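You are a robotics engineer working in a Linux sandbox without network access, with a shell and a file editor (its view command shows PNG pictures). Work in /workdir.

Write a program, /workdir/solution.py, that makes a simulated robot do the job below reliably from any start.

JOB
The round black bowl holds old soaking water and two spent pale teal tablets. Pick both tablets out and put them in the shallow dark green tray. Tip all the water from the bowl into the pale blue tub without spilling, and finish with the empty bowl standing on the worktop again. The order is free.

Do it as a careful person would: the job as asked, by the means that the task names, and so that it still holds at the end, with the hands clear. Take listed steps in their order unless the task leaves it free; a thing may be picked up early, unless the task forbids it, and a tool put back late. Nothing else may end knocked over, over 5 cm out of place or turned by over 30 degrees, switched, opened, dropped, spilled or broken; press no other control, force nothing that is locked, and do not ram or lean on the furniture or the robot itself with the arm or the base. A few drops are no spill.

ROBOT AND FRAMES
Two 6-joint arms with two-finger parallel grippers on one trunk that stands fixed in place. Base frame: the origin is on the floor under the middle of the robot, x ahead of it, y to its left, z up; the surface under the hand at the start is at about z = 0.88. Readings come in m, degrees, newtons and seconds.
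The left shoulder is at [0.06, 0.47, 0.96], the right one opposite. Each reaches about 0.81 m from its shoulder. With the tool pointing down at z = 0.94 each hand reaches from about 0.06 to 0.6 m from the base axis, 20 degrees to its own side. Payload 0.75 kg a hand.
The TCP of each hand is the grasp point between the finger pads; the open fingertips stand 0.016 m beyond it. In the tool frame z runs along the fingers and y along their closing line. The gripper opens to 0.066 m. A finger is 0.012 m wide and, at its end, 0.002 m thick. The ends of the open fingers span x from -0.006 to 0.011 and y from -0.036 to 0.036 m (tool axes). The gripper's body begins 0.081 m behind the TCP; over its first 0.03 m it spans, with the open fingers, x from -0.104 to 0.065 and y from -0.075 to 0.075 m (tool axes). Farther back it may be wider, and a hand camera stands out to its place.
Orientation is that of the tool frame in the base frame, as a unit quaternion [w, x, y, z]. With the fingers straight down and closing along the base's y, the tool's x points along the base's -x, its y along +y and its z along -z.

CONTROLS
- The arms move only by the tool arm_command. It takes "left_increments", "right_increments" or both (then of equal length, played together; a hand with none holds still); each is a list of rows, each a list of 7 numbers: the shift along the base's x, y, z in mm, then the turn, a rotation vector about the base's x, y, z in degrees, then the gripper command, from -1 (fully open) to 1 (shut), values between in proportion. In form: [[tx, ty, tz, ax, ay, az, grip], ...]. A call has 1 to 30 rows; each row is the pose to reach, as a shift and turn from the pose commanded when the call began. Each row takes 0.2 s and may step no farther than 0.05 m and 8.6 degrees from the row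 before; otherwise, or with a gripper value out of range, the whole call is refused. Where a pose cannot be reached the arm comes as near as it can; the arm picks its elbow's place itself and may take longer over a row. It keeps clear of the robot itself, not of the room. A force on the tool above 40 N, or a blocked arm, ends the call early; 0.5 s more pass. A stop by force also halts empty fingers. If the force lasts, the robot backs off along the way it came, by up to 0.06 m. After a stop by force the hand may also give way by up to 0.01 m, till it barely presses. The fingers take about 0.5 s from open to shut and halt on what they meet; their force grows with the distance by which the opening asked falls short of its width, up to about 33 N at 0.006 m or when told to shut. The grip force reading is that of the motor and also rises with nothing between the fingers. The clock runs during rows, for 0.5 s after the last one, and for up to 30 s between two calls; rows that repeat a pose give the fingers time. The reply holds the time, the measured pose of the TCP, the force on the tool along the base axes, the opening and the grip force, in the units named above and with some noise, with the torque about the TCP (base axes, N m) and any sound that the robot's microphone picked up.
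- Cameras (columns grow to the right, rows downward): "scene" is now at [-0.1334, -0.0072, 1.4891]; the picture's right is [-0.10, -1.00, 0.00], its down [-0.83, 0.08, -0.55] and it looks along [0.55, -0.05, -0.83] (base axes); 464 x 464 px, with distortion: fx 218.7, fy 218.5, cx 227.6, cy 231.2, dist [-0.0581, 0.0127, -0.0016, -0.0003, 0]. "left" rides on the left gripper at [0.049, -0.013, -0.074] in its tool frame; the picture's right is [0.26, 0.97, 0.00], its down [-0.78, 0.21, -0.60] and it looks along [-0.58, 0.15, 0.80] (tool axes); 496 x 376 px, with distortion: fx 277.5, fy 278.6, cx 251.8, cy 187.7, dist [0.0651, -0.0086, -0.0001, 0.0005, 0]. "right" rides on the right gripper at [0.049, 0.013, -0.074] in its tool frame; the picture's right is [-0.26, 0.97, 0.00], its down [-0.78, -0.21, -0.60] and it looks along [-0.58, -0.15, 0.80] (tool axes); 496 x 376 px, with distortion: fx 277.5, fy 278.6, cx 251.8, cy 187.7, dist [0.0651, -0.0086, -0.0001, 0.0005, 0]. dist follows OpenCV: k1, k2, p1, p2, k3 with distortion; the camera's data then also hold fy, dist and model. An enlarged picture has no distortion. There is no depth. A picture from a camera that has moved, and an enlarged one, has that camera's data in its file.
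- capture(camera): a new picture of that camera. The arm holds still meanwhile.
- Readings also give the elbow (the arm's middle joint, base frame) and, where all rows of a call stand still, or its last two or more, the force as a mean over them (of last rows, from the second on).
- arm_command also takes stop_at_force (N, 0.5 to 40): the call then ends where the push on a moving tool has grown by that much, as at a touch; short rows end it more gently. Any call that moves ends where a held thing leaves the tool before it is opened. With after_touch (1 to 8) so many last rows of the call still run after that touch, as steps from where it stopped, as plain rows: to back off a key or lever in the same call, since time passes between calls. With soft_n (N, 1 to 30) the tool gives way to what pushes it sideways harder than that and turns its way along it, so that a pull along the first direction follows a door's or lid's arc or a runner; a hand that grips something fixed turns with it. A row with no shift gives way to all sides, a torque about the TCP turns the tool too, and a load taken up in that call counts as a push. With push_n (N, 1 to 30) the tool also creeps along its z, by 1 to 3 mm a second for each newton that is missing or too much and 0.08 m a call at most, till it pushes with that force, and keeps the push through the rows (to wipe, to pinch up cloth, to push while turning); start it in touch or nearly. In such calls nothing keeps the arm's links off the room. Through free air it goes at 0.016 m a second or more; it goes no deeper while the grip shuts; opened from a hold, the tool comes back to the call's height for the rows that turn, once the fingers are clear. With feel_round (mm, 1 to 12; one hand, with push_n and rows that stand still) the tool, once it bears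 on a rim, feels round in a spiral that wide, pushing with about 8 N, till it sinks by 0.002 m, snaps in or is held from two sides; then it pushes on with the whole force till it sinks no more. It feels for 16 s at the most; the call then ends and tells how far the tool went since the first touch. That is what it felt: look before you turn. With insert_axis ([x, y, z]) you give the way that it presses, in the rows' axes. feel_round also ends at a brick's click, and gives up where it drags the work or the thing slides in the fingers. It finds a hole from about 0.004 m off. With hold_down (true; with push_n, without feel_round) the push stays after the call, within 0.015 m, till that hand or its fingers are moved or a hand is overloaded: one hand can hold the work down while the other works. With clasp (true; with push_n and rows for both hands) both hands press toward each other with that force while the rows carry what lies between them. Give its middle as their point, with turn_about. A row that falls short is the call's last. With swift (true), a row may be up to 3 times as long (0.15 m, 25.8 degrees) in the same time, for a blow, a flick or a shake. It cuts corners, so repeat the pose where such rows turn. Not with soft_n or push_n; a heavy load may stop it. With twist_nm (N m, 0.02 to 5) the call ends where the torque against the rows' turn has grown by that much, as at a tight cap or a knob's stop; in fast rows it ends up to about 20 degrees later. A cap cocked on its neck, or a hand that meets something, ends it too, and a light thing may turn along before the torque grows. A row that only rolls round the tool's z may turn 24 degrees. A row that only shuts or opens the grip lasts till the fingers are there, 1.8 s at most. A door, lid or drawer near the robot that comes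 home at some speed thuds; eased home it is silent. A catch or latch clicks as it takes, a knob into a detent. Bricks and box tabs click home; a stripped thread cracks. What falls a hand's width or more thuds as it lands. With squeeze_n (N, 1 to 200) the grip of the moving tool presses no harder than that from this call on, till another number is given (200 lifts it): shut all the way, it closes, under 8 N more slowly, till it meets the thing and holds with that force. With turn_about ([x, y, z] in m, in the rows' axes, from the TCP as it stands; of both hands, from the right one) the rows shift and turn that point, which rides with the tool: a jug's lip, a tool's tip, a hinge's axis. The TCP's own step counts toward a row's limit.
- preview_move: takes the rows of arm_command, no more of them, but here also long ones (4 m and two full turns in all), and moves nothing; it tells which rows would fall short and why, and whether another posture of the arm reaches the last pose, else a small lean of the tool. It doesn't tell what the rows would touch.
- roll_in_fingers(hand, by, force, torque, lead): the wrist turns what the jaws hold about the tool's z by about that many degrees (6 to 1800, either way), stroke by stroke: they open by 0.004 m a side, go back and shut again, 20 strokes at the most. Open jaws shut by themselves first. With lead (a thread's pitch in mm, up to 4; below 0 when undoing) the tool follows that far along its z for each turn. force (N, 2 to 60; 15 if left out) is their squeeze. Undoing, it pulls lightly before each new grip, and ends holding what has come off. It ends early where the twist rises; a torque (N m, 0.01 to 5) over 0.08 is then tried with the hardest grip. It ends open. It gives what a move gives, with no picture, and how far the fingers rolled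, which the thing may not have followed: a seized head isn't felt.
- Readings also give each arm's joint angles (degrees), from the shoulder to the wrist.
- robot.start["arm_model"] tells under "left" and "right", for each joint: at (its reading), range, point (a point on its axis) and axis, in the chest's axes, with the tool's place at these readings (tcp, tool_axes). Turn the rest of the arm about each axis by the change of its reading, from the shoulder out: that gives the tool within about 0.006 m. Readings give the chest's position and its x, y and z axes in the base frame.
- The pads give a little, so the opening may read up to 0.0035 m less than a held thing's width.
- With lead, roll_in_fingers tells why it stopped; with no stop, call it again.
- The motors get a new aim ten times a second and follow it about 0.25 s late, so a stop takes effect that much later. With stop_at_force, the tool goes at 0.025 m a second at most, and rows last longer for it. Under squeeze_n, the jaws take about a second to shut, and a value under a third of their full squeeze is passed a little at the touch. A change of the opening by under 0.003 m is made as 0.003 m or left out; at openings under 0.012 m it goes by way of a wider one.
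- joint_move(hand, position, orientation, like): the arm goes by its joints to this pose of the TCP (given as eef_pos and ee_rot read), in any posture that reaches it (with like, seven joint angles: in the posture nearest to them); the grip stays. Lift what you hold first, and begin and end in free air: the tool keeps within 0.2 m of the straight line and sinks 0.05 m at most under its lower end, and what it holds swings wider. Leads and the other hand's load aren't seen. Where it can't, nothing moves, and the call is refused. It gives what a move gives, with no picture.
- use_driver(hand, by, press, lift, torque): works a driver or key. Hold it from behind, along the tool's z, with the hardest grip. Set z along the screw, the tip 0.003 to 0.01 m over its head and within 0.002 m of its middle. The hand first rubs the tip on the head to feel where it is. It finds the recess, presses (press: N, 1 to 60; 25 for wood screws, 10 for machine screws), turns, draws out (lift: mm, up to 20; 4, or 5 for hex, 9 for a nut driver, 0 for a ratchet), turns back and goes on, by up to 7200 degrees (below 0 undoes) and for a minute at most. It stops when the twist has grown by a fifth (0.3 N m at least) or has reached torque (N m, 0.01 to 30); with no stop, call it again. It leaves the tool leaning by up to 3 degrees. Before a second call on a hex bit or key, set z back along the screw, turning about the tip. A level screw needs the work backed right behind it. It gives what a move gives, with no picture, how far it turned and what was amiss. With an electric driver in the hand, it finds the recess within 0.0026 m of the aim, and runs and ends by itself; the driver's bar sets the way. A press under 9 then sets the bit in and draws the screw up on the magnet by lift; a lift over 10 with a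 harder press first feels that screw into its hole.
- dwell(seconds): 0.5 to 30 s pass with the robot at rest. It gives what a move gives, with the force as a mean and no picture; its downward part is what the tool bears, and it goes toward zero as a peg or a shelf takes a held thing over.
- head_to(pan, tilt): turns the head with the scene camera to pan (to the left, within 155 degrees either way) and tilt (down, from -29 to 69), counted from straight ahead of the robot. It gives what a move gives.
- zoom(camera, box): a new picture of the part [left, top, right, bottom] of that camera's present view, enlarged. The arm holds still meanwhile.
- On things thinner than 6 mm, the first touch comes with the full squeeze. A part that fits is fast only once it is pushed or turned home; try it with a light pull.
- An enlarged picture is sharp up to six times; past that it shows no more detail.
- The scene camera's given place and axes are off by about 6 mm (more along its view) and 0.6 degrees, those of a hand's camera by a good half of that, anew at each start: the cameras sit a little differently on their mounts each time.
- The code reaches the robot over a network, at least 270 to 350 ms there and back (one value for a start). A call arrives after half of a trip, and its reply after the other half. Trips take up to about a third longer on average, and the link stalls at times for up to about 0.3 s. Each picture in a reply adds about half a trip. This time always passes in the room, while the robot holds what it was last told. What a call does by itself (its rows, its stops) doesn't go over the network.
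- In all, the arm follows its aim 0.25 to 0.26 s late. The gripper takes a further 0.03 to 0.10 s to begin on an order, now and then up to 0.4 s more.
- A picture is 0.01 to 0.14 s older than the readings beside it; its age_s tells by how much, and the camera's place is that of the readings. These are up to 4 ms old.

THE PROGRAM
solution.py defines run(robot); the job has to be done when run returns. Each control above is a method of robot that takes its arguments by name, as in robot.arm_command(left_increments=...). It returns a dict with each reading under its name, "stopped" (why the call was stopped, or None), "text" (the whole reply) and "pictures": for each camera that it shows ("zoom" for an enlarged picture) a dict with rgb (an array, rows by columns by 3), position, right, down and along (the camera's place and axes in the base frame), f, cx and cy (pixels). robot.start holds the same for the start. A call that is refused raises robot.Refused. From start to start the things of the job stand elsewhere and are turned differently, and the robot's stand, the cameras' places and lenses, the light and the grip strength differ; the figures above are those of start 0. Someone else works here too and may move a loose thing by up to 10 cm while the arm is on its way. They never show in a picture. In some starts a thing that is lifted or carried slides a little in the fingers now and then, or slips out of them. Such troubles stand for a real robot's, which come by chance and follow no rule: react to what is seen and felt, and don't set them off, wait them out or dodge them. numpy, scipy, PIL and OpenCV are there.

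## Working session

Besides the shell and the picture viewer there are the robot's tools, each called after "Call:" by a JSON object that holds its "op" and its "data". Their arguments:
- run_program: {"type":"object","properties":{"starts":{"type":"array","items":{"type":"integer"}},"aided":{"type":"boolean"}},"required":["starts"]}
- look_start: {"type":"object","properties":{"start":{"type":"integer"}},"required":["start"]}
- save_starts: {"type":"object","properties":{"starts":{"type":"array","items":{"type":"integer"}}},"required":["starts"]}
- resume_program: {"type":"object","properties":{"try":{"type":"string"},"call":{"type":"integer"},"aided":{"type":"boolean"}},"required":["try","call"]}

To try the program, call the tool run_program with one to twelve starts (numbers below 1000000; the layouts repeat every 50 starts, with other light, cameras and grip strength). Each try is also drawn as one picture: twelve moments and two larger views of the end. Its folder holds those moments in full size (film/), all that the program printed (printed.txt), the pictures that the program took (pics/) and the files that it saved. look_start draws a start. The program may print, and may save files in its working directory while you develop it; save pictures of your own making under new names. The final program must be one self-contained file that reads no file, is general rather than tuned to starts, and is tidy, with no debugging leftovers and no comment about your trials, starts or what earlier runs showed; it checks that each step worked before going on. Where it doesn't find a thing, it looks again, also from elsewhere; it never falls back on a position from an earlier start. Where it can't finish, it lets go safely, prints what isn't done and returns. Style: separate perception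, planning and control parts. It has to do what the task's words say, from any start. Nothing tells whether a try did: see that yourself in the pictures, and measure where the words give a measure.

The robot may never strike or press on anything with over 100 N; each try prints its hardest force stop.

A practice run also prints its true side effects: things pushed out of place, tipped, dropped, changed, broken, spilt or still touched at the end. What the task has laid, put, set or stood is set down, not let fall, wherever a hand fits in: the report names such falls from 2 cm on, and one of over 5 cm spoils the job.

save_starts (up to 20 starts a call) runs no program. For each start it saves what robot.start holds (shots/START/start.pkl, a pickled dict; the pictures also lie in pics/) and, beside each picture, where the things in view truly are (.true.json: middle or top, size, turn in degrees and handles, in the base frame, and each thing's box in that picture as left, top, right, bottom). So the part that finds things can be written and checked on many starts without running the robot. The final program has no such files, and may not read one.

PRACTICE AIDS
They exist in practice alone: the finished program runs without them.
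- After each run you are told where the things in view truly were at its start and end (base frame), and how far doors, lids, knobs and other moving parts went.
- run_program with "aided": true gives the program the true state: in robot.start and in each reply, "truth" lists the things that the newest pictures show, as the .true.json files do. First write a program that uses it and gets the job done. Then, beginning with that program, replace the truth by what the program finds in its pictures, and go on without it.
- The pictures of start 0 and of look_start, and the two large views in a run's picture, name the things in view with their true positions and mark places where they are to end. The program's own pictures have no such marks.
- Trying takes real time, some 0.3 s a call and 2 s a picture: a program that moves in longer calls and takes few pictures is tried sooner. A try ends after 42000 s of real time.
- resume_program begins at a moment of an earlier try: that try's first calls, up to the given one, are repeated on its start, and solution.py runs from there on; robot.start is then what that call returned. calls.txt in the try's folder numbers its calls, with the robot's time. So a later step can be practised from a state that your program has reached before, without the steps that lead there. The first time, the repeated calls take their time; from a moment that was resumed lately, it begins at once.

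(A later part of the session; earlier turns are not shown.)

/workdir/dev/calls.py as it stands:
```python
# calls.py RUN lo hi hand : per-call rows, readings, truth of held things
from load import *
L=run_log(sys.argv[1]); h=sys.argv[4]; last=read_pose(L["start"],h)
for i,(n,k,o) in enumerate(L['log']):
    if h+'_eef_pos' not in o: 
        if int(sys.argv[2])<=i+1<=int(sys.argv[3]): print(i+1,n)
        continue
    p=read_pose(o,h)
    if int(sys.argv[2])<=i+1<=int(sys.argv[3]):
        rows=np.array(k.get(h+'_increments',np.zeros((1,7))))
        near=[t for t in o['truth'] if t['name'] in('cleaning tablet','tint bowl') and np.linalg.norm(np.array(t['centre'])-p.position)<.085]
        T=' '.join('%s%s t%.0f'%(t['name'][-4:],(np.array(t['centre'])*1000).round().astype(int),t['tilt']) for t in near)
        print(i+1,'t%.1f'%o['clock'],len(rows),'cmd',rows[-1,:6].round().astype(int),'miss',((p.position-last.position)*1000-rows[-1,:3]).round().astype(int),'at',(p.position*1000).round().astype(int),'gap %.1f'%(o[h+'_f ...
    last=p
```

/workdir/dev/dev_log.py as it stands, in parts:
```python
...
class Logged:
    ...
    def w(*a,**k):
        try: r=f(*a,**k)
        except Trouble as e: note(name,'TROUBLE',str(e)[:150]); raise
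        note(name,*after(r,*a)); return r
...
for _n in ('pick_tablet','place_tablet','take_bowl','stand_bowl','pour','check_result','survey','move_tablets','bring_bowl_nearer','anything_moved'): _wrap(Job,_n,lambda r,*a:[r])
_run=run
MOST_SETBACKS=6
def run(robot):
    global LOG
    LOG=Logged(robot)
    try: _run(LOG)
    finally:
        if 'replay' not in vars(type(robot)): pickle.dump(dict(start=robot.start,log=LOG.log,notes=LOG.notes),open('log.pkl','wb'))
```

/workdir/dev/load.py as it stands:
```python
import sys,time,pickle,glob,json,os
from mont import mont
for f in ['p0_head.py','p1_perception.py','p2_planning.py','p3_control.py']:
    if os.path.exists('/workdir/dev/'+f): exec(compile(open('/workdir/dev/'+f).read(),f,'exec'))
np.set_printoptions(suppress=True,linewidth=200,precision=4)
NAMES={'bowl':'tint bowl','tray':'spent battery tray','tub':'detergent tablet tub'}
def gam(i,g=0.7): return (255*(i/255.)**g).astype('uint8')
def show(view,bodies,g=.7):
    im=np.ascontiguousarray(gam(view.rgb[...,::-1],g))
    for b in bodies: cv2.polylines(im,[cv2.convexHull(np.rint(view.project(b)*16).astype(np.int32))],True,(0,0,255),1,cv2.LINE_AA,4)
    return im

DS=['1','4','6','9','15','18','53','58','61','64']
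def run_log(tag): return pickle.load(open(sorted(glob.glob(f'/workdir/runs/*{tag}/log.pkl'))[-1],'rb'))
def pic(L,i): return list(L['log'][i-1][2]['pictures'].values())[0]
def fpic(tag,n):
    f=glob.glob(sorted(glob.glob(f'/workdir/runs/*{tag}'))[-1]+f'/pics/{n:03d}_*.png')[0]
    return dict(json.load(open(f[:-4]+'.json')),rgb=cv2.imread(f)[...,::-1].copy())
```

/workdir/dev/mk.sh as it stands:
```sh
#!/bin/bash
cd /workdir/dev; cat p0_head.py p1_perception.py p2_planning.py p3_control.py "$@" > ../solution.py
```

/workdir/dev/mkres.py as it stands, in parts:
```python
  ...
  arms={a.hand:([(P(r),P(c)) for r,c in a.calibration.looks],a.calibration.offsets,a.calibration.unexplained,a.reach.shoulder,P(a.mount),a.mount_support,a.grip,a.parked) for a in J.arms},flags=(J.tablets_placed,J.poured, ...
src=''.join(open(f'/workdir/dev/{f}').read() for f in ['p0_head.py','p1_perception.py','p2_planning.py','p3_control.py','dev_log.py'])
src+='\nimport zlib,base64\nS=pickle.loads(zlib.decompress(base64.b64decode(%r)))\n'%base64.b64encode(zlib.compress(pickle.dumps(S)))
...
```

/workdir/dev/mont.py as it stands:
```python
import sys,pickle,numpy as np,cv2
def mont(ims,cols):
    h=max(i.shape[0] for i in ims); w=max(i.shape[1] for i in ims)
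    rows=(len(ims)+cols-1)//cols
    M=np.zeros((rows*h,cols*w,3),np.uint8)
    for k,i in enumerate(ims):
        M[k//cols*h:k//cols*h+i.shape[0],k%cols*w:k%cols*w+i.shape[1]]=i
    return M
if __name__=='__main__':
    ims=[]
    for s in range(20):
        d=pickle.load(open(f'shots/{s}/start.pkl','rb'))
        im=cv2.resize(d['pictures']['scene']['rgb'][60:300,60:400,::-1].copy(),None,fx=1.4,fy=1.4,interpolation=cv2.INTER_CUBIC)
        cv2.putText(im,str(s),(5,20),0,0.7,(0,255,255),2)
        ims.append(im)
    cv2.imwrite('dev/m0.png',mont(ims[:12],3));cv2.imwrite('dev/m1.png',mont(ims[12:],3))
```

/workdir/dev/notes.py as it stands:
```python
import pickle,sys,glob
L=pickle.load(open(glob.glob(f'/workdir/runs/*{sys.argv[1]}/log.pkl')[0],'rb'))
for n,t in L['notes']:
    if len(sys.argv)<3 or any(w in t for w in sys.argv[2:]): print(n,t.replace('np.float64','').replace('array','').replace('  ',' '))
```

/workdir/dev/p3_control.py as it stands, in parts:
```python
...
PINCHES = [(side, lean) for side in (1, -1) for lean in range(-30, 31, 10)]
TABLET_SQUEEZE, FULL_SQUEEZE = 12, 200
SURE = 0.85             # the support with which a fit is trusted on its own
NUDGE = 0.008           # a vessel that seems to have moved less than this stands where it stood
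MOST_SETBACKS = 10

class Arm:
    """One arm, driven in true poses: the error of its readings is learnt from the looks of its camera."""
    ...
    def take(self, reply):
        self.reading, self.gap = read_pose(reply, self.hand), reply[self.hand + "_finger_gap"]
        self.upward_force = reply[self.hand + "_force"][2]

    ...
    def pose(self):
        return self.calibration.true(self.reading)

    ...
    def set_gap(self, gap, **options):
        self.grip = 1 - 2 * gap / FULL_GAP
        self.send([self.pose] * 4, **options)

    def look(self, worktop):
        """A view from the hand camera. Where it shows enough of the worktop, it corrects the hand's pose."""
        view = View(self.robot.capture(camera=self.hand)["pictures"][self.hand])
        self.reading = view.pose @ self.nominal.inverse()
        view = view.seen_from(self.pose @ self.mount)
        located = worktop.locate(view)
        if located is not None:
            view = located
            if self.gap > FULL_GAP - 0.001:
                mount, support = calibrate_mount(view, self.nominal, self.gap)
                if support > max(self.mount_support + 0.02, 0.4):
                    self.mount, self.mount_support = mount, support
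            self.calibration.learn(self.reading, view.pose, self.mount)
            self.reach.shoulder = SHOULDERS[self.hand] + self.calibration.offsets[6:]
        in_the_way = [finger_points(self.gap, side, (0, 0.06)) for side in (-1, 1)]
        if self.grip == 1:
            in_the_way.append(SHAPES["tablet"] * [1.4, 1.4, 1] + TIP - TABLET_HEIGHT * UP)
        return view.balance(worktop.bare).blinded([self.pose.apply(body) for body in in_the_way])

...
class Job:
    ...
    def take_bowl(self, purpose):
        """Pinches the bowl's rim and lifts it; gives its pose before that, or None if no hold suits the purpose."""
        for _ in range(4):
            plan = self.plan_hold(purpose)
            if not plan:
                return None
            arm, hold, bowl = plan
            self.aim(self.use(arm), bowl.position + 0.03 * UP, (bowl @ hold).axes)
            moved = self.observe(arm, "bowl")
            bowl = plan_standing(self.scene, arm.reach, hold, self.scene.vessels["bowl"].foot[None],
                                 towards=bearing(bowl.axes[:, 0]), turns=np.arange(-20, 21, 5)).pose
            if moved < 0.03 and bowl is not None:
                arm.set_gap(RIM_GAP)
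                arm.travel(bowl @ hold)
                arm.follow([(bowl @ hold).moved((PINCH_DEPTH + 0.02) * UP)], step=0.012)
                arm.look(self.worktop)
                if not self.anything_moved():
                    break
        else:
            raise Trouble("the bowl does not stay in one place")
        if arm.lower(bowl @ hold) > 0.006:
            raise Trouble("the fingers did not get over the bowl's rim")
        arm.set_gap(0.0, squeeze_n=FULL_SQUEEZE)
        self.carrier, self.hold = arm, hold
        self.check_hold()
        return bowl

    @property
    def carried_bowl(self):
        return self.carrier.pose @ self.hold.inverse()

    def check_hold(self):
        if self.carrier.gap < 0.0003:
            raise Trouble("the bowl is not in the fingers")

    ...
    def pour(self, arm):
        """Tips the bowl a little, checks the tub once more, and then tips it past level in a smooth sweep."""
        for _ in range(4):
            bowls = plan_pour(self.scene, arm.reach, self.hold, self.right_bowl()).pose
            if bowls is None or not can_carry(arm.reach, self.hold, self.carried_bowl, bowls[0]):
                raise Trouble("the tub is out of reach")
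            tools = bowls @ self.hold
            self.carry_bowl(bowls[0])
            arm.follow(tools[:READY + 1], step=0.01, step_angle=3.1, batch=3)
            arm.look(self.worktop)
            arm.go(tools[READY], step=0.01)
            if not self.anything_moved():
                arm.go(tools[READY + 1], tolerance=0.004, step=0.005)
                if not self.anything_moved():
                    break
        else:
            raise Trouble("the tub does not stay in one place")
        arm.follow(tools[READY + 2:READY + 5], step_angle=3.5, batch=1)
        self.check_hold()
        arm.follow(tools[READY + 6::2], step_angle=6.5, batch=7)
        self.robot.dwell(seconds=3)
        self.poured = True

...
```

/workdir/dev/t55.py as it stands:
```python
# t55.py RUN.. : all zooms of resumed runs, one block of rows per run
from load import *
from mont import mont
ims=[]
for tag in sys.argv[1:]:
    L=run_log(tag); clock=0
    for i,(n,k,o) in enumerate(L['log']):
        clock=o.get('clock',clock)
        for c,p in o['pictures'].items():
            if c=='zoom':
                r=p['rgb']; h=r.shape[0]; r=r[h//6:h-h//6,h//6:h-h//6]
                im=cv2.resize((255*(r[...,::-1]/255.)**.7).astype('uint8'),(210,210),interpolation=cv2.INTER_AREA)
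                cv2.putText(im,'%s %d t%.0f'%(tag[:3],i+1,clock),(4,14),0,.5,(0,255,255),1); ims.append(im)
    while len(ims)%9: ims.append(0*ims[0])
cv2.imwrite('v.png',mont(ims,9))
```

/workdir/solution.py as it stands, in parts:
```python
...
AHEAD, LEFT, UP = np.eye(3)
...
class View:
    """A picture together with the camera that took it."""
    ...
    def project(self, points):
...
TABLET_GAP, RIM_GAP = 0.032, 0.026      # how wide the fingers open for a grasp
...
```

Call:
{"op": "resume_program", "data": {"try": "025_start4", "call": 139, "aided": true}}

```text
start 4: the program ran to its end; ended at 346 s after 42 calls; force stops 0; side effects: tint bowl is still touched; picture: runs/028_start4/film.png
truly, at the start (base frame, m): cleaning tablet middle [0.382, 0.163, 0.888], turned -155.0 degrees; spent battery tray middle [0.639, 0.063, 0.895], turned 175.0 degrees; cleaning tablet middle [0.41, 0.177, 0.888], turned -155.0 degrees; tint bowl middle [0.396, 0.17, 0.91], turned -155.0 degrees; detergent tablet tub middle [0.489, -0.125, 0.897], turned -136.0 degrees; brush cup middle [0.498, -0.58, 0.928], turned 0.0 degrees; powder brush middle [0.47, -0.7, 0.888], turned 0.0 degrees; powder brush middle [0.47, -0.735, 0.888], turned 0.0 degrees; comb middle [0.633, -0.5, 0.883], turned -90.0 degrees; nail lamp start button middle [0.643, 0.365, 0.968], slid to -0.0 (shut 0.0, open 0.003); press-on nail holder middle [0.628, 0.23, 0.894], turned -90.0 degrees; heated hair brush switch middle [0.648, -0.321, 0.916], slid to -0.0 (shut 0.0, open 0.013)
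truly, at the end (base frame, m): cleaning tablet middle [0.642, 0.06, 0.887], turned 148.0 degrees; spent battery tray middle [0.632, 0.071, 0.895], turned 175.0 degrees; tint bowl middle [0.403, 0.008, 0.957], turned -145.0 degrees; detergent tablet tub middle [0.489, -0.125, 0.897], turned -136.0 degrees; press-on nail holder middle [0.628, 0.23, 0.894], turned -90.0 degrees; brush cup middle [0.498, -0.58, 0.928], turned 0.0 degrees; press-on nail holder middle [0.683, 0.23, 0.894], turned -90.0 degrees; powder compact lid middle [0.753, -0.02, 0.895], turned to -0.0 degrees (shut 0.0, open 125.0); heated hair brush middle [0.648, -0.23, 0.901], turned -90.0 degrees; powder compact middle [0.753, -0.02, 0.885], turned -82.0 degrees; powder brush middle [0.47, -0.7, 0.888], turned 0.0 degrees; heat mat middle [0.648, -0.23, 0.881], turned -90.0 degrees; powder brush middle [0.47, -0.735, 0.888], turned 0.0 degrees; comb middle [0.633, -0.5, 0.883], turned -90.0 degrees
truly, parts that move: nail lamp start button slides from 0 (shut) to 3 (open) mm: -0 at the start, -0 to -0 on the way, -0 at the end; heated hair brush switch slides from 0 (shut) to 13 (open) mm: -0 at the start, -0 to -0 on the way, -0 at the end; powder compact lid turns from 0 (shut) to 125 (open) degrees: -0 at the start, -0 to -0 on the way, -0 at the end
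```

```bash
cd /workdir/dev; python t55.py 028_start4; python calls.py 028_start4 1 28 left | grep -v zoom
```

```text
1 t219.6 4 cmd [0 0 0 0 0 0] miss [ 0  0 -1] at [401 217 935] gap 12.0 F [ 2 -3  6] bowl[397 169 910] t0  
3 t222.0 4 cmd [0 0 0 0 0 0] miss [0 0 0] at [400 217 935] gap 8.1 F [ 1 -1  6] bowl[397 169 910] t0  
5 t224.2 4 cmd [0 0 0 0 0 0] miss [ 0  0 -1] at [400 217 934] gap 5.7 F [ 4 -3  5] bowl[396 168 910] t0  
7 t226.9 4 cmd [0 0 0 0 0 0] miss [0 0 0] at [400 217 934] gap 2.2 F [ 1 -1  4] bowl[405 169 911] t1  
9 t229.1 4 cmd [0 0 0 0 0 0] miss [0 0 0] at [400 217 934] gap 2.2 F [0 0 4] bowl[405 169 911] t1  
11 t245.4 1 cmd [0 0 0 0 0 0] miss [0 0 0] at [400 217 934] gap 2.2 F [-1  1  3] bowl[405 169 911] t1  
13 t247.7 4 cmd [0 0 0 0 0 0] miss [0 1 0] at [400 218 933] gap 16.2 F [-4  4 -1] bowl[404 169 910] t0  
15 t259.1 1 cmd [0 0 0 0 0 0] miss [-1 -1 -1] at [400 217 933] gap 16.2 F [-3  2  2] bowl[404 169 910] t0  
17 t261.4 4 cmd [0 0 0 0 0 0] miss [0 0 0] at [400 217 932] gap 2.2 F [ 7 -4  8] bowl[405 169 911] t1  
19 t268.8 30 cmd [-1  0 60  0  0 -1] miss [  0   1 -17] at [399 217 975] gap 2.2 F [ -2   1 -11] bowl[404 170 952] t2  
21 t280.1 1 cmd [0 0 0 0 0 0] miss [ 1 -1  4] at [401 216 979] gap 2.2 F [ 5 -3 -5] bowl[405 169 957] t1  
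23 t287.6 30 cmd [  0 -79   0   0   0   0] miss [-1  3 10] at [399 141 989] gap 2.2 F [-15  13  -8] bowl[404  92 967] t1  
25 t294.9 30 cmd [  0 -79   0   0   0  -1] miss [ 1 -1 -1] at [400  61 989] gap 2.2 F [-18  19  -9] bowl[404  11 966] t1  
27 t306.2 1 cmd [0 0 0 0 0 0] miss [ 0 -1  0] at [400  60 989] gap 2.2 F [-7  7 -3] bowl[405  10 966] t1  
```

View /workdir/dev/v.png

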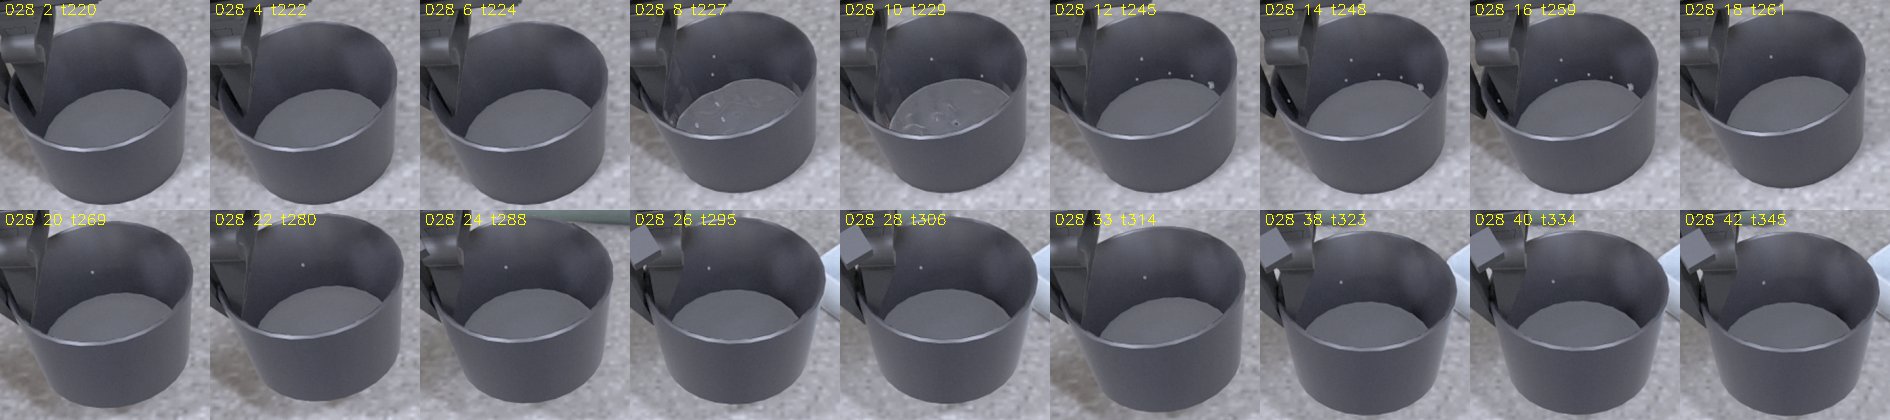

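```bash
cd /workdir/dev; cat > t56.py <<'E'
from load import *
for tag in sys.argv[1:]:
    L=run_log(tag); N=L['notes']
    for j,(i,s) in enumerate(N):
        if s.startswith('take_bowl P'):
            n,k,o=L['log'][i-1]; h='right' if 'right_increments' in k else 'left'
            if n!='arm_command': continue
            B=lambda o:next(t for t in o['truth'] if t['name']=='tint bowl')
            b0,b1=B(L['log'][i-2][2]),B(o)
            sup=[x.split(' s')[-1] for ii,x in N[:j] if x.startswith('find_vessel bowl')][-1]
            gaps=[]
            for n2,k2,o2 in L['log'][i-1:]:
                if h+'_finger_gap' in o2:
                    g=round(o2[h+'_finger_gap']*1000,1)
                    if g>10: break
                    if not gaps or abs(g-gaps[-1][0])>.25: gaps.append((g,B(o2)['tilt']))
            print(tag,h,'jump',((np.array(b1['centre'])-b0['centre'])*1000).round(),'yaw',b1['yaw']-b0['yaw'],'tilt',b1['tilt'],'sup',sup,gaps)
E
python t56.py 014_start1 014_start16 014_start3 014_start4 014_start7 017_start1 017_start2 017_start3 017_start7 025_start10 025_start4 025_start5 025_start6 025_start8 025_start9; cat p1_perception.py
```

```text
014_start1 right jump [0. 0. 6.] yaw 0.0 tilt 3 sup 0.99) [(5.9, 3), (5.6, 67)]
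014_start16 right jump [ 1. -2. 11.] yaw -1.0 tilt 4 sup 0.46) [(6.0, 4), (5.5, 9), (5.0, 13), (4.5, 11)]
014_start3 right jump [-1. -1. 55.] yaw 1.0 tilt 1 sup 0.86) [(3.2, 1), (2.9, 71)]
014_start4 left jump [0. 0. 1.] yaw 0.0 tilt 1 sup 0.87) [(2.2, 1)]
014_start4 right jump [1. 3. 6.] yaw 1.0 tilt 3 sup 0.53) [(2.6, 3), (2.2, 4)]
014_start7 right jump [-1.  1. -8.] yaw 0.0 tilt 4 sup 0.51) [(2.0, 4)]
017_start1 right jump [ 0. -1.  2.] yaw 2.0 tilt 2 sup 0.97) [(6.2, 2), (5.9, 50)]
017_start2 right jump [ 7. -9.  5.] yaw -15.0 tilt 6 sup find_vessel bowl None [(3.6, 6)]
017_start3 right jump [ 5. -3.  1.] yaw -8.0 tilt 1 sup 0.96) [(2.1, 1)]
017_start7 right jump [-1. -2.  2.] yaw 2.0 tilt 2 sup 0.76) [(4.8, 2), (4.4, 77), (4.1, 8)]
025_start10 right jump [-1.  0.  4.] yaw 0.0 tilt 5 sup 0.65) [(3.1, 5), (2.7, 6), (2.4, 79), (2.0, 97)]
025_start4 left jump [ 8. -1.  1.] yaw 11.0 tilt 1 sup 0.98) [(2.2, 1)]
025_start4 right jump [3. 0. 0.] yaw -2.0 tilt 0 sup 0.96) [(3.6, 0), (3.0, 3), (2.3, 78)]
025_start5 right jump [-2. -2.  3.] yaw 3.0 tilt 4 sup 0.56) [(4.9, 4), (4.6, 100)]
025_start6 right jump [4. 2. 1.] yaw -5.0 tilt 0 sup 0.99) [(3.2, 0), (2.8, 84)]
025_start8 right jump [-3. -3.  4.] yaw 5.0 tilt 5 sup 0.87) [(6.1, 5)]
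025_start9 right jump [-2. -3.  1.] yaw 4.0 tilt 1 sup 0.99) [(2.6, 1), (2.2, 0)]
# ---------------------------------------------------------------------------------- perception

class Grid:
    """A raster over the work area: rows run along x and columns along y."""

    def __init__(self, step, low=(0.16, -0.5), high=(0.8, 0.5)):
        self.step, self.low = step, np.array(low)
        self.xy = np.stack(np.meshgrid(*[np.arange(a, b, step) for a, b in zip(low, high)], indexing="ij"), -1)

    def at(self, z):
        return np.dstack([self.xy, np.full(self.xy.shape[:2], z)])

    def cells(self, points):
        return np.rint((points[..., :2] - self.low) / self.step).astype(np.int32)

    def lookup(self, image, points):
        cells = self.cells(points)
        return image[np.clip(cells[..., 0], 0, image.shape[0] - 1), np.clip(cells[..., 1], 0, image.shape[1] - 1)]


FINE, COARSE = Grid(0.001), Grid(0.004)
MIDDLE = (np.abs(COARSE.xy - [0.42, 0]) < [0.12, 0.35]).all(-1)     # mostly bare worktop
NEAR = (COARSE.xy[..., 0] < 0.66) & (np.abs(COARSE.xy[..., 1]) < 0.42)
WITHIN_REACH = (COARSE.xy[..., 0] < 0.73) & (np.abs(COARSE.xy[..., 1]) < 0.42)


def above(value, low, high):
    return np.clip((value - low) / (high - low), 0, 1)


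class View:
    """A picture together with the camera that took it."""

    def __init__(self, picture):
        self.rgb = picture["rgb"].astype(np.float32)
        u, _, vt = np.linalg.svd(np.array([picture["right"], picture["down"], picture["along"]]).T)
        self.pose = Pose(np.array(picture["position"], float), u @ vt)
        self.lens = np.array([[picture["f"], 0, picture["cx"]],
                              [0, picture.get("fy", picture["f"]), picture["cy"]], [0, 0, 1.0]])
        self.dist = np.array(picture.get("dist", np.zeros(5)), float)
        self.open = np.ones(self.rgb.shape[:2], bool)

    def seen_from(self, pose):
        view = copy.copy(self)
        view.pose = pose
        return view

    def blinded(self, bodies):
        """The view with what lies behind some convex bodies left out of account."""
        view = copy.copy(self)
        covered = np.any([silhouette(self, body) for body in bodies], 0)
        view.open = self.open & ~ndimage.binary_dilation(covered, iterations=4)
        return view

    def project(self, points):
        local = (points - self.pose.position) @ self.pose.axes
        flat = local[..., :2] / np.maximum(local[..., 2:], 0.05 * np.linalg.norm(local, axis=-1, keepdims=True))
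        beyond = np.maximum(np.linalg.norm(flat, axis=-1, keepdims=True) / 1.7, 1)     # where the lens model ends
        x, y = np.moveaxis(flat / beyond, -1, 0)
        r2 = x * x + y * y
        k1, k2, p1, p2, k3 = self.dist
        gain = 1 + r2 * (k1 + r2 * (k2 + r2 * k3))
        bent = np.stack([x * gain + 2 * p1 * x * y + p2 * (r2 + 2 * x * x),
                         y * gain + 2 * p2 * x * y + p1 * (r2 + 2 * y * y)], -1)
        return bent * beyond * self.lens[[0, 1], [0, 1]] + self.lens[:2, 2]

    def rays(self, pixels):
        flat = cv2.undistortPoints(np.asarray(pixels, float).reshape(-1, 1, 2), self.lens, self.dist)[:, 0]
        return np.c_[flat, np.ones(len(flat))] @ self.pose.axes.T

    def on_level(self, pixels, z):
        rays = self.rays(pixels)
        return self.pose.position + rays * ((z - self.pose.position[2]) / rays[:, 2:])

    def from_above(self, image, points):
        """Resamples an image of this view on a raster of points; what is out of view is 0."""
        pixels = self.project(points).astype(np.float32)
        return cv2.remap(image, pixels[..., 0], pixels[..., 1], cv2.INTER_LINEAR)

    def balance(self, bare):
        """Derives colour measures that are relative to the bare worktop, given as a mask on COARSE."""
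        samples = self.from_above(self.rgb, COARSE.at(WORKTOP))[bare]
        samples = samples[samples.min(1) > 0]
        if len(samples) < 50:
            samples = self.rgb.reshape(-1, 3)
        level = samples.mean(1)
        grey = np.median(samples[level >= 0.5 * np.percentile(level, 90)], 0)
        smooth = cv2.GaussianBlur(self.rgb, (0, 0), 1.2)
        red, green, blue = np.moveaxis(np.log((smooth + 2) / (grey + 2)), -1, 0)
        self.light, self.greenness, self.blueness = (red + green + blue) / 3, green - red, blue - green
        self.glare = smooth.max(2) > 248
        self.brightness = (self.rgb / grey).mean(2)
        self.darkness = -3 * self.brightness
        return self

    def likeness(self, name):
        """How well each pixel's colour suits a vessel or the worktop, from 0 to 1."""
        light, green, blue = self.light, self.greenness, self.blueness
        if name == "bowl":
            return above(-light, 0.4, 0.7) * above(blue - green, -0.17, -0.09)
        if name == "tray":
            return above(green - blue, 0.08, 0.17) * above(green, 0.05, 0.11) * above(-light, -0.15, 0.05)
        if name == "tub":
            return np.maximum(above(green + blue, 0.06, 0.14) * above(blue, -0.02, 0.03), self.glare) * above(light, -0.3, -0.05)
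        tint = np.maximum(np.abs(green), np.maximum(np.abs(blue), np.abs(green + blue)))
        return ((tint < 0.08) & (light > -0.55) & (light < 0.45) & ~self.glare).astype(np.float32)


def ring(radius, z, count=48):
    angles = np.linspace(0, 2 * np.pi, count, endpoint=False)
    return np.c_[radius * np.cos(angles), radius * np.sin(angles), np.full(count, z)]


def rounded_box(length, width, z, corner=0.012):
    points = ring(corner, z, 24) @ turn(UP, 7.5).T
    points[:, :2] += np.sign(points[:, :2]) * [length / 2 - corner, width / 2 - corner]
    return points


SHAPES = {"bowl": np.r_[ring(BOWL_FOOT_RADIUS, 0), ring(BOWL_RADIUS, BOWL_HEIGHT)],
          "tablet": np.r_[ring(TABLET_RADIUS, TABLET_HEIGHT - 0.001, 24), ring(TABLET_RADIUS, TABLET_HEIGHT, 24)],
          **{name: np.r_[rounded_box(a - 0.005, b - 0.005, 0.005), rounded_box(a - 0.002, b - 0.002, h)]
             for name, (a, b, h) in BOX_SIZES.items()}}


@dataclass(eq=False)
class Thing:
    name: str
    foot: np.ndarray        # the middle of its underside
    yaw: float = 0.0
    support: float = 0.0    # the share of its outline that the picture bore out

    @property
    def pose(self):
        return Pose(self.foot, turn(UP, self.yaw))

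    @property
    def points(self):
        return self.pose.apply(SHAPES[self.name])

    @property
    def height(self):
        return SHAPES[self.name][:, 2].max()

    @property
    def middle(self):
        return self.foot + 0.5 * self.height * UP

    def distance(self, point):
        return np.linalg.norm(point[..., :2] - self.foot[:2], axis=-1)

    def outside_by(self, points):
        """Level distance of points from the rim: negative within it."""
        if self.name not in BOX_SIZES:
            return self.distance(points) - SHAPES[self.name][:, 0].max()
        beyond = np.abs(self.pose.inverse().apply(points)[..., :2]) - np.array(BOX_SIZES[self.name][:2]) / 2 + 0.012
        return np.linalg.norm(np.maximum(beyond, 0), axis=-1) + np.minimum(beyond.max(-1), 0) - 0.012


def outline_weights(pixels, spacing):
    """Evenly spaced samples of a convex outline, as blends of its corners, and their outward normals."""
    hull = cv2.convexHull(pixels.astype(np.float32), returnPoints=False)[:, 0]
    edges = pixels[np.roll(hull, -1)] - pixels[hull]
    lengths = np.maximum(np.linalg.norm(edges, axis=1), 1e-6)
    starts = np.cumsum(lengths) - lengths
    along = np.arange(0, lengths.sum(), max(spacing, lengths.sum() / 300))
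    edge = np.searchsorted(starts, along, side="right") - 1
    share = (along - starts[edge]) / lengths[edge]
    weights = np.zeros((len(along), len(pixels)))
    weights[np.arange(len(along)), hull[edge]] = 1 - share
    weights[np.arange(len(along)), np.roll(hull, -1)[edge]] += share
    normals = unit(edges[edge] @ np.array([[0.0, -1.0], [1.0, 0.0]]))
    outward = np.sign(((weights @ pixels - pixels.mean(0)) * normals).sum(1, keepdims=True))
    return weights, normals * outward


def fit_outlines(view, image, bodies, start, reaches, prior):
    """Fits convex bodies to the places where an image falls off from their inside to their outside.

    bodies(values) gives a list of point sets; prior is how far each value may be expected to stray.
    Returns the values and the share of the outline in sight that lies on such an edge.
    """
    values, support, image = np.array(start, float), 0.0, np.where(view.open, image, np.nan)
    for reach in reaches:
        samples = [outline_weights(view.project(body), 2.0) for body in bodies(values)]
        normals = np.vstack([normal for _, normal in samples])

        def outline(v):
            return view.project(np.vstack([w @ body for (w, _), body in zip(samples, bodies(v))]))

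        steps = np.arange(-reach - 3, reach + 3.1, 0.5)
        lines = outline(values)[:, None] + normals[:, None] * steps[:, None]
        profile = ndimage.map_coordinates(image, [lines[..., 1], lines[..., 0]], order=1, cval=np.nan)
        fall = np.nan_to_num(-ndimage.gaussian_filter1d(profile, 2.0, axis=1, order=1))[:, 5:-5]
        rows, peak = np.arange(len(fall)), fall[:, 1:-1].argmax(1) + 1
        before, best, after = fall[rows, peak - 1], fall[rows, peak], fall[rows, peak + 1]
        found = (best > 0.0375) & (best >= np.maximum(before, after))
        if found.sum() < 8:
            return values, 0.0
        offset = steps[peak + 5] + 0.25 * (before - after) / np.minimum(before - 2 * best + after, -1e-9)
        edges = outline(values) + normals * np.where(found, offset, 0)[:, None]

        def misfit(v):
            return np.r_[((outline(v) - edges) * normals).sum(1)[found], (v - start) / prior]

        values = least_squares(misfit, values, loss="cauchy", f_scale=max(0.7, reach / 6), x_scale=prior).x
        in_sight = np.isfinite(profile).all(1).sum()
        support = (np.abs(misfit(values)[:found.sum()]) < 0.7 * reach).sum() / max(in_sight, found.sum(), 0.6 * len(found))
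    return values, support


def fit_thing(view, image, guess, slack):
    """Refines where a thing stands that is light in an image, given a guess that is good to about slack.

    The size is left a little free for vessels: colour edges are blurred, and the range is not exact.
    """
    def bodies(values):
        x, y, yaw, size = values
        return [Thing(guess.name, np.array([x, y, guess.foot[2]]), yaw).pose.apply(SHAPES[guess.name] * size)]

    pixels_per_metre = view.lens[0, 0] / np.linalg.norm(guess.foot - view.pose.position)
    reaches = np.clip(pixels_per_metre * np.array([slack, slack / 2, 0.0025]), 3, 30)
    prior = np.array([0.02, 0.02, *{"tablet": (0.01, 1e-5), "bowl": (0.01, 0.003)}.get(guess.name, (20.0, 0.01))])
    (x, y, yaw, size), support = fit_outlines(view, image, bodies, [*guess.foot[:2], guess.yaw, 1.0], reaches, prior)
    return Thing(guess.name, np.array([x, y, guess.foot[2]]), yaw, support * (abs(size - 1) < 0.1))


def silhouette(view, points):
    mask = np.zeros(view.rgb.shape[:2], np.uint8)
    cv2.fillConvexPoly(mask, cv2.convexHull(np.rint(view.project(points)).astype(np.int32)), 1)
    return mask > 0


def disc(radius, step):
    size = 2 * int(radius / step) + 1
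    return cv2.getStructuringElement(cv2.MORPH_ELLIPSE, (size, size)).astype(np.float32)


def blobs(view, image, grid, z, radius, allowed, count):
    """The places, best first, where a round patch at height z stands out in an image."""
    top = view.from_above(image * view.open, grid.at(z))
    inner, middle, outer = [disc(radius * scale, grid.step) for scale in (0.9, 1.35, 1.8)]
    sums = [cv2.filter2D(top, -1, kernel, borderType=cv2.BORDER_CONSTANT) for kernel in (inner, middle, outer)]
    score = (sums[0] / inner.sum() - 0.8 * (sums[2] - sums[1]) / (outer.sum() - middle.sum())) * allowed
    places = []
    while len(places) < count and score.max() > 0.25:
        places.append(grid.xy[np.unravel_index(score.argmax(), score.shape)])
        score[np.linalg.norm(grid.xy - places[-1], axis=-1) < 1.5 * radius] = 0
    return places


def find_vessel(view, name, near=None):
    """The bowl, tray or tub in a view, optionally not far from where it was; None if it doesn't show."""
    likeness = view.likeness(name)
    edges = view.darkness if name == "bowl" else likeness
    allowed = WITHIN_REACH if near is None else near.distance(COARSE.xy) < 0.15

    def filling(thing):
        mask = silhouette(view, thing.points) & view.open
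        return likeness[mask].mean() if mask.any() else 0.0

    found = [] if near is None else [fit_thing(view, edges, near, 0.008)]
    middle = WORKTOP + SHAPES[name][:, 2].max() * 0.55
    shifts = np.stack(combinations(*[np.arange(-0.024, 0.025, 0.008)] * 2, [0]), -1)
    yaws = [0] if name == "bowl" else range(0, 180, 10)
    for place in blobs(view, likeness, COARSE, middle, 0.05 if name == "bowl" else 0.06, allowed, 3):
        guess = max((Thing(name, np.array([*place, WORKTOP]), yaw) for yaw in yaws), key=filling)
        guess = max((Thing(name, guess.foot + shift, guess.yaw) for shift in shifts), key=filling)
        if filling(guess) > 0.4:
            guess = fit_thing(view, edges, guess, 0.015)
            found += [fit_thing(view, edges, Thing(name, guess.foot, guess.yaw + yaw), 0.008) for yaw in (0, 90)[:len(yaws)]]
    found = [thing for thing in found if thing.support > 0.45 and filling(thing) > 0.5]
    return max(found, key=lambda thing: thing.support * filling(thing), default=None)


def floor_in_sight(view, bowl, inset):
    """The mask of where the bowl's floor shows past its rim."""
    floor, opening = ring(BOWL_FOOT_RADIUS - inset, FLOOR), ring(BOWL_RADIUS - inset, BOWL_HEIGHT)
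    return silhouette(view, bowl.pose.apply(floor)) & silhouette(view, bowl.pose.apply(opening))


def has_left(view, vessel):
    """Whether bare worktop shows where a vessel is thought to stand."""
    inside = silhouette(view, vessel.middle + 0.9 * (vessel.points - vessel.middle))
    bare = (view.likeness("worktop") > view.likeness(vessel.name)) & inside & view.open
    if vessel.name == "bowl":
        bare &= ~floor_in_sight(view, vessel, -0.008)      # water is as grey as the worktop
    return ndimage.binary_opening(bare).sum() > 0.015 * inside.sum()


def find_tablets(view, region, z):
    """The tablets that lie at height z in a region, a mask on COARSE.

    They show as discs that are greener than their ground or, in a vessel, lighter.
    """
    ground = region & (view.from_above(view.open.astype(np.float32), COARSE.at(z)) > 0.99)
    if not ground.any():
        return []
    level = np.exp(view.light)
    mint = view.greenness * level / (level + 0.25)
    usual_level, usual_mint = [np.median(view.from_above(image, COARSE.at(z))[ground]) for image in (level, mint)]
    image = above(mint - usual_mint, 0.02, 0.1)
    if z > WORKTOP:
        image = np.maximum(image, above(level - usual_level, 0.1, 0.6))
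    else:
        image = image * above(view.light, -0.45, -0.15) * above(np.abs(view.blueness - 0.06), 0.1, 0.07)
    grid = Grid(0.0015, COARSE.xy[ground].min(0) - 0.025, COARSE.xy[ground].max(0) + 0.025)
    tablets = []
    for place in blobs(view, image, grid, z + TABLET_HEIGHT, TABLET_RADIUS, COARSE.lookup(region, grid.xy), 4):
        tablet = fit_thing(view, image, Thing("tablet", np.array([*place, z])), 0.005)
        if tablet.support > 0.45 and all(tablet.distance(other.foot) > TABLET_RADIUS for other in tablets):
            tablets.append(tablet)
    return tablets[:2]


def holds_water(view, bowl):
    """Whether the bowl's floor has the light grey of water and not its own black."""
    shows = floor_in_sight(view, bowl, 0.008)
    return shows.any() and np.percentile(view.brightness[shows], 30) > 0.33


def speckle(view):
    """The worktop's grain as seen from above on FINE, and the mask of where it shows."""
    points = FINE.at(WORKTOP)
    level = np.log(view.from_above(view.brightness, points) + 0.04)
    grain = cv2.GaussianBlur(level, (0, 0), 1.0) - cv2.GaussianBlur(level, (0, 0), 3.5)
    plain = (view.from_above(view.likeness("worktop"), points) > 0.5) & (np.abs(grain) < 0.14)
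    plain = cv2.erode(cv2.medianBlur(plain.astype(np.uint8), 3), np.ones((7, 7), np.uint8)) > 0
    return np.clip(grain, -0.06, 0.06) * plain, plain


class WorktopMap:
    """What the scene camera tells of the worktop: its grain, and where it is bare."""

    def __init__(self, views):
        self.eye = views[0].pose.position
        self.grain = np.zeros(FINE.xy.shape[:2], np.float32)
        plain = np.zeros(self.grain.shape, bool)
        for view in views:
            grain, shows = speckle(view)
            self.grain[shows & ~plain] = grain[shows & ~plain]
            plain |= shows
        energy = cv2.cornerMinEigenVal(cv2.GaussianBlur(self.grain, (0, 0), 1.0), 15)
        speckled = plain & (energy > 0.3 * np.median(energy[plain & COARSE.lookup(MIDDLE, FINE.xy)]))
        patches, _ = ndimage.label(ndimage.binary_opening(FINE.lookup(speckled, COARSE.xy), np.ones((3, 3))))
        self.bare = patches == 1 + np.bincount(patches.ravel(), minlength=2)[1:].argmax()

    def covered(self, points):
        """The spots of the worktop that points hide from the scene camera."""
        sight = points - self.eye
        return self.eye + sight * (WORKTOP - self.eye[2]) / sight[..., 2:]

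    def free(self, things):
        """Where on COARSE nothing but some known things stands on the worktop."""
        hidden = np.zeros(self.bare.shape, np.uint8)
        for thing in things:
            cv2.fillConvexPoly(hidden, cv2.convexHull(COARSE.cells(self.covered(thing.points))[:, ::-1].copy()), 1)
        free = self.bare | ndimage.binary_dilation(hidden, iterations=3)
        return ~ndimage.binary_opening(np.pad(~free, 2, constant_values=True), np.ones((4, 4)))[2:-2, 2:-2]

    def clutter_heights(self, free):
        """The most that whatever stands beyond the free worktop can rise above it, on COARSE."""
        clutter = ~free & (COARSE.xy[..., 0] > np.percentile(COARSE.xy[free][:, 0], 15))
        heights, standing = np.zeros(free.shape), clutter.copy()
        for height in np.arange(0, 0.1, 0.005):
            standing &= COARSE.lookup(clutter, self.covered(COARSE.at(WORKTOP + height)))
            heights += 0.005 * standing
        return ndimage.maximum_filter(heights, 5)

    def matches(self, view, reach, half=14):
        """Pixels of a view and the points of the map whose grain they show."""
        grain, plain = speckle(view)
        cover = cv2.blur(plain.astype(np.float32), (2 * half + 1,) * 2, borderType=cv2.BORDER_CONSTANT)
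        cells = np.argwhere(cover[half:-half:10, half:-half:10] > 0.75) * 10 + half
        cells = cells[np.argsort(np.linalg.norm(FINE.xy[tuple(cells.T)] - view.pose.position[:2], axis=1))[:600]]
        padded, span = np.pad(self.grain, reach + half), 2 * (reach + half) + 1
        pairs = []
        for i, j in cells[::max(1, len(cells) // 200)]:
            patch = grain[i - half:i + half + 1, j - half:j + half + 1]
            score = cv2.matchTemplate(padded[i:i + span, j:j + span], patch, cv2.TM_CCORR_NORMED)
            a, b = np.unravel_index(score.argmax(), score.shape)
            if score[a, b] > 0.4 and 0 < min(a, b) and max(a, b) < 2 * reach:
                finer = [0.5 * (low - high) / min(low - 2 * peak + high, -1e-9)
                         for low, peak, high in (score[a - 1:a + 2, b], score[a, b - 1:b + 2])]
                pairs.append([*FINE.xy[i, j], *(FINE.xy[i, j] + (np.array([a, b]) + finer - reach) * FINE.step)])
        pairs = np.reshape(pairs, (-1, 2, 2))
        return pairs[:, 0], pairs[:, 1]

    def locate(self, view):
        """The view with its camera's true pose, or None if too little of the worktop shows."""
        for reach in (45, 10, 4):
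            seen, mapped = self.matches(view.balance(self.bare), reach)
            if len(seen) < 12:
                return None
            if reach > 10:
                _, agree = cv2.estimateAffine2D(seen * 1000, mapped * 1000, ransacReprojThreshold=2.5)
                seen, mapped = seen[agree[:, 0] > 0], mapped[agree[:, 0] > 0]
                if len(seen) < 8:
                    return None
            pixels = view.project(np.c_[seen, np.full(len(seen), WORKTOP)])

            def corrected(change):
                return view.seen_from(view.pose.moved(change[:3] / 1000, change[3:]))

            def misfit(change):
                miss = (corrected(change).on_level(pixels, WORKTOP)[:, :2] - mapped) * 1000
                return np.r_[miss.ravel(), change * [0.02, 0.02, 0.02, 0.05, 0.05, 0.05]]

            fit = least_squares(misfit, np.zeros(6), loss="cauchy", f_scale=1.0 if reach > 10 else 0.4)
            view = corrected(fit.x)
        close = np.linalg.norm(fit.fun[:-6].reshape(-1, 2), axis=1) < 0.8
        spread = np.sqrt(np.linalg.eigvalsh(np.cov(mapped[close].T))) if close.sum() >= 25 else [0.0]
        return view.balance(self.bare) if min(spread) > 0.015 else None


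def calibrate_mount(view, nominal, gap):
    """The hand camera's pose in the tool frame, from the outline of the fingers, and the support for it."""
    def fingers(change):
        correction = nominal @ nominal.moved(change[:3], change[3:]).inverse()
        return [correction.apply(finger_points(gap, side, (0, 0.035))) for side in (-1, 1)]

    prior = np.array([0.004, 0.004, 0.004, 0.1, 0.1, 0.1])
    change, support = fit_outlines(view.seen_from(nominal), view.darkness, fingers, np.zeros(6), (30, 14, 6, 3), prior)
    return nominal.moved(change[:3], change[3:]), support


def range_error(view, bowl):
    """The shift of a camera, in its own axes, that gives the bowl its known size."""
    def body(values):
        return [SHAPES["bowl"] * values[2] + [*values[:2], WORKTOP]]

    (x, y, scale), support = fit_outlines(view, view.darkness, body, [*bowl.foot[:2], 1.0], (8, 4, 3),
                                          np.array([0.02, 0.02, 0.1]))
    if support < 0.6 or abs(scale - 1) > 0.06:
        return np.zeros(3)
    return (view.pose.position - [x, y, WORKTOP]) @ view.pose.axes * (1 / scale - 1)
```

```bash
cd /workdir/dev; for s in 4 10 6; do python tr.py 025_start$s | tr '|' '\n' | grep tray | tr '\n' '|'; echo; done; python notes.py 025_start4 lower set_gap place_tablet | cut -c1-170 | head -16
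```

```text
1 arm_ tab(382 163 888) tab(410 177 888) tray(639 63 895) bowl(396 170 910) tub(489 -125 897) | 64 arm_ tab(644 55 894 t39) tray(637 64 895) | 118 arm_ tab(644 57 887) tab(625 90 887) tray(634 68 895) | 119 arm_ tab(642 60 887) tab(623 92 887) tray(632 71 895) |
1 arm_ tab(371 111 888) tab(401 101 888) tray(561 107 895) bowl(386 106 910) tub(457 -150 897) | 111 arm_ tab(592 111 890 t15) tab(551 103 887) tray(555 107 895) |
1 arm_ tab(365 -23 888) tab(335 -35 888) tray(436 137 895) bowl(350 -29 910) tub(455 -208 897) | 116 arm_ tab(444 143 887) tab(433 108 889 t7) tray(432 134 895) | 117 arm_ tab(433 107 887) tray(432 132 895) | 118 arm_ tab(443 140 887) tab(432 105 887) tray(431 130 895) |
17 set_gap left 0.032 -> 0.032
33 lower left miss [ 1. -1.2 -1.2] F 11.9 P[0.389 0.174 0.9004] yaw26 lean-8 margin 0.0958
34 set_gap left 0.0 -> 0.0226
64 lower left miss [ 0.3 -0.4 -0.3] F 6.8 P[0.6386 0.0693 0.9082] yaw-30 lean45 margin 0.0138
65 set_gap left 0.035 -> 0.0353
69 place_tablet None
72 set_gap left 0.032 -> 0.031
89 lower left miss [ 0.8 -0.6 0.8] F 15.2 P[0.4102 0.1829 0.9015] yaw30 lean13 margin 0.0856
90 set_gap left 0.0 -> 0.0225
117 lower left miss [0.4 0.1 0.9] F 4.5 P[0.6159 0.0965 0.906 ] yaw-0 lean45 margin 0.0195
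118 set_gap left 0.035 -> 0.0354
123 place_tablet None
126 set_gap left 0.026 -> 0.026
139 lower left miss [0.7 0.2 0.4] F 4.8 P[0.4019 0.2227 0.9328] yaw-0 lean-0 margin 0.0897
140 set_gap left 0.0 -> 0.0022
157 lower left miss [-0. -0.6 -0.2] F 10.9 P[0.3994 0.0753 0.9328] yaw0 lean-0 margin 0.0573
```

```bash
cd /workdir/dev; mkdir -p bak25; cp p[0-3]_*.py bak25/; python - <<'E'
s=open('p3_control.py').read()
s=s.replace('''TABLET_SQUEEZE, FULL_SQUEEZE = 12, 200
''','''TABLET_SQUEEZE, FULL_SQUEEZE = 12, 200
RIM_STEPS = (0.013, 0.0097, 0.0064, 0.0031, 0.0)    # the fingers shut on the rim by steps: a jerk makes water splash
SETTLING_TIME = 15      # seconds in which stirred water comes to rest
''')
s=s.replace('''        arm.set_gap(0.0, squeeze_n=FULL_SQUEEZE)
        self.carrier, self.hold = arm, hold
        self.check_hold()
        return bowl
''','''        self.carrier, self.hold = arm, hold
        for gap in RIM_STEPS:
            arm.set_gap(gap, squeeze_n=FULL_SQUEEZE)
        arm.wait(SETTLING_TIME)
        self.check_hold()
        return bowl
''')
s=s.replace('''                    arm.set_gap(RIM_GAP)
                    self.carrier = self.hold = None
''','''                    for gap in (*RIM_STEPS[2::-1], RIM_GAP):
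                        arm.set_gap(gap)
                    self.carrier = self.hold = None
''')
s=s.replace('''        self.robot.dwell(seconds=3)
''','''        arm.wait(3)
''')
s=s.replace('''    def look(self, worktop):
        """A view from''','''    def wait(self, seconds):
        self.take(self.robot.dwell(seconds=seconds))

    def look(self, worktop):
        """A view from''')
open('p3_control.py','w').write(s)
d=open('dev_log.py').read()
d=d.replace("_run=run\n","""_run=run
_wait=Arm.wait
def _w(s,t):
    def z():
        box=[k['box'] for n,k,o in LOG.log if n=='zoom'][0]; w=View([o for n,k,o in LOG.log if n=='capture' and k['camera']=='scene'][-1]['pictures']['scene'])
        m=w.project(s.pose.position-.01*UP); LOG.zoom(camera='scene',box=[int(v) for v in (*m-39,*m+39)])
    if t>10 and WATCH: z()
    _wait(s,t)
    if t>10 and WATCH: z()
WATCH=True
Arm.wait=_w
""")
open('dev_log.py','w').write(d)
E
./mk.sh dev_log.py; python -c "import ast;ast.parse(open('/workdir/solution.py').read())"; cat t47.py
```

```text
from load import *
for f in DS:
    L=pickle.load(open(f'../runs/005_start{f}/log.pkl','rb')); T={t['name']:t for t in L['truth']}
    o=[]; v=View(L['all']).balance(MIDDLE); V={n:find_vessel(v,n) for n in VESSELS}
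    M=WorktopMap([View(p).balance(MIDDLE) for p in L['tiles']]); S=Scene(V,M); b=V['bowl']
    S.tablets=[Thing('tablet',b.foot+UP*FLOOR+k*.016*heading(T['tint bowl']['yaw'])) for k in (1,-1)]
    t0=time.time()
    for t in S.tablets:
        best=None
        for h in HANDS:
            R=Reach(h); g=plan_pick(S,R,t)
            if g.pose is None: continue
            p=plan_place(S,R,tray_spots(S),g.pose)
            if p.pose is not None and (best is None or g.score>best[0].score): best=g,p,R,h
        if best is None: o.append('NO PICK'); continue
        g,p,R,h=best; r=tablet_route(S,R,tips_at(g.pose,RIM_LEVEL+.01),p.pose); tips=r.apply(TIP[None])[:,0]; ov=V['tray'].outside_by(tips)<0
        o.append('%s %.1f l%.0f>%.0f n%d m%.0f over tray %s'%(h[0],g.score*1000,lean_of(g.pose),lean_of(p.pose),len(tips),R.margin(r).min()*1000,((tips[ov,2][[0,ov.sum()//2,-1]]-WORKTOP)*1000).round().astype(int)))
    t1=time.time(); S.tablets=[]
    class A: 
        def __init__(s,h): s.reach=Reach(h); s.hand=h
    def sp(r,h):
        p=plan_pour(S,r,h); return Choice(p.pose and p.pose[0],p.score)
    J=Job.__new__(Job); J.scene=S; J.arms=[A(h) for h in HANDS]; plan=J.plan_hold(sp)
    if plan:
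        a,h,b=plan; P=plan_pour(S,a.reach,h,bearing(b.axes[:,0])).pose; lips=P.apply(ring(BOWL_RADIUS,BOWL_HEIGHT))[...,2].min(-1)
        r=bowl_route(a.reach,h,b,P[0]); rr=righting_route(a.reach,h,P[-1]); back=bowl_route(a.reach,h,rr[-1]@h.inverse(),b)
        o.append('%s lean %.0f rel%.0f lip %.0f route n%d m%.0f right m%.0f back n%d m%.0f'%(a.hand,lean_of(h),(bearing(P.axes[-1][:,2])-V['tub'].yaw+90)%180-90,(lips[FLOWING].mean()-.885)*1000,len(r.position),a.reach.margin(r).min()*1000,a.reach.margin(rr).min()*1000,len(back.position),a.reach.margin(back).min()*1000))
        T=P@h; e=a.reach.elbow(a.reach.span(T)); el=np.arctan2(e[:,2],(e*unit(a.reach.span(T)*[1,1,0])).sum(-1))*np.linalg.norm((T.position-a.reach.shoulder)[:,:2],axis=1).mean()*1000; o.append('sh %s'%(el[[10,11,14,17,20,23,26,30,34]]-el[11]).round().astype(int))
    print(f,*o,'%.1f %.1f'%(t1-t0,time.time()-t1),sep=' | ')
```

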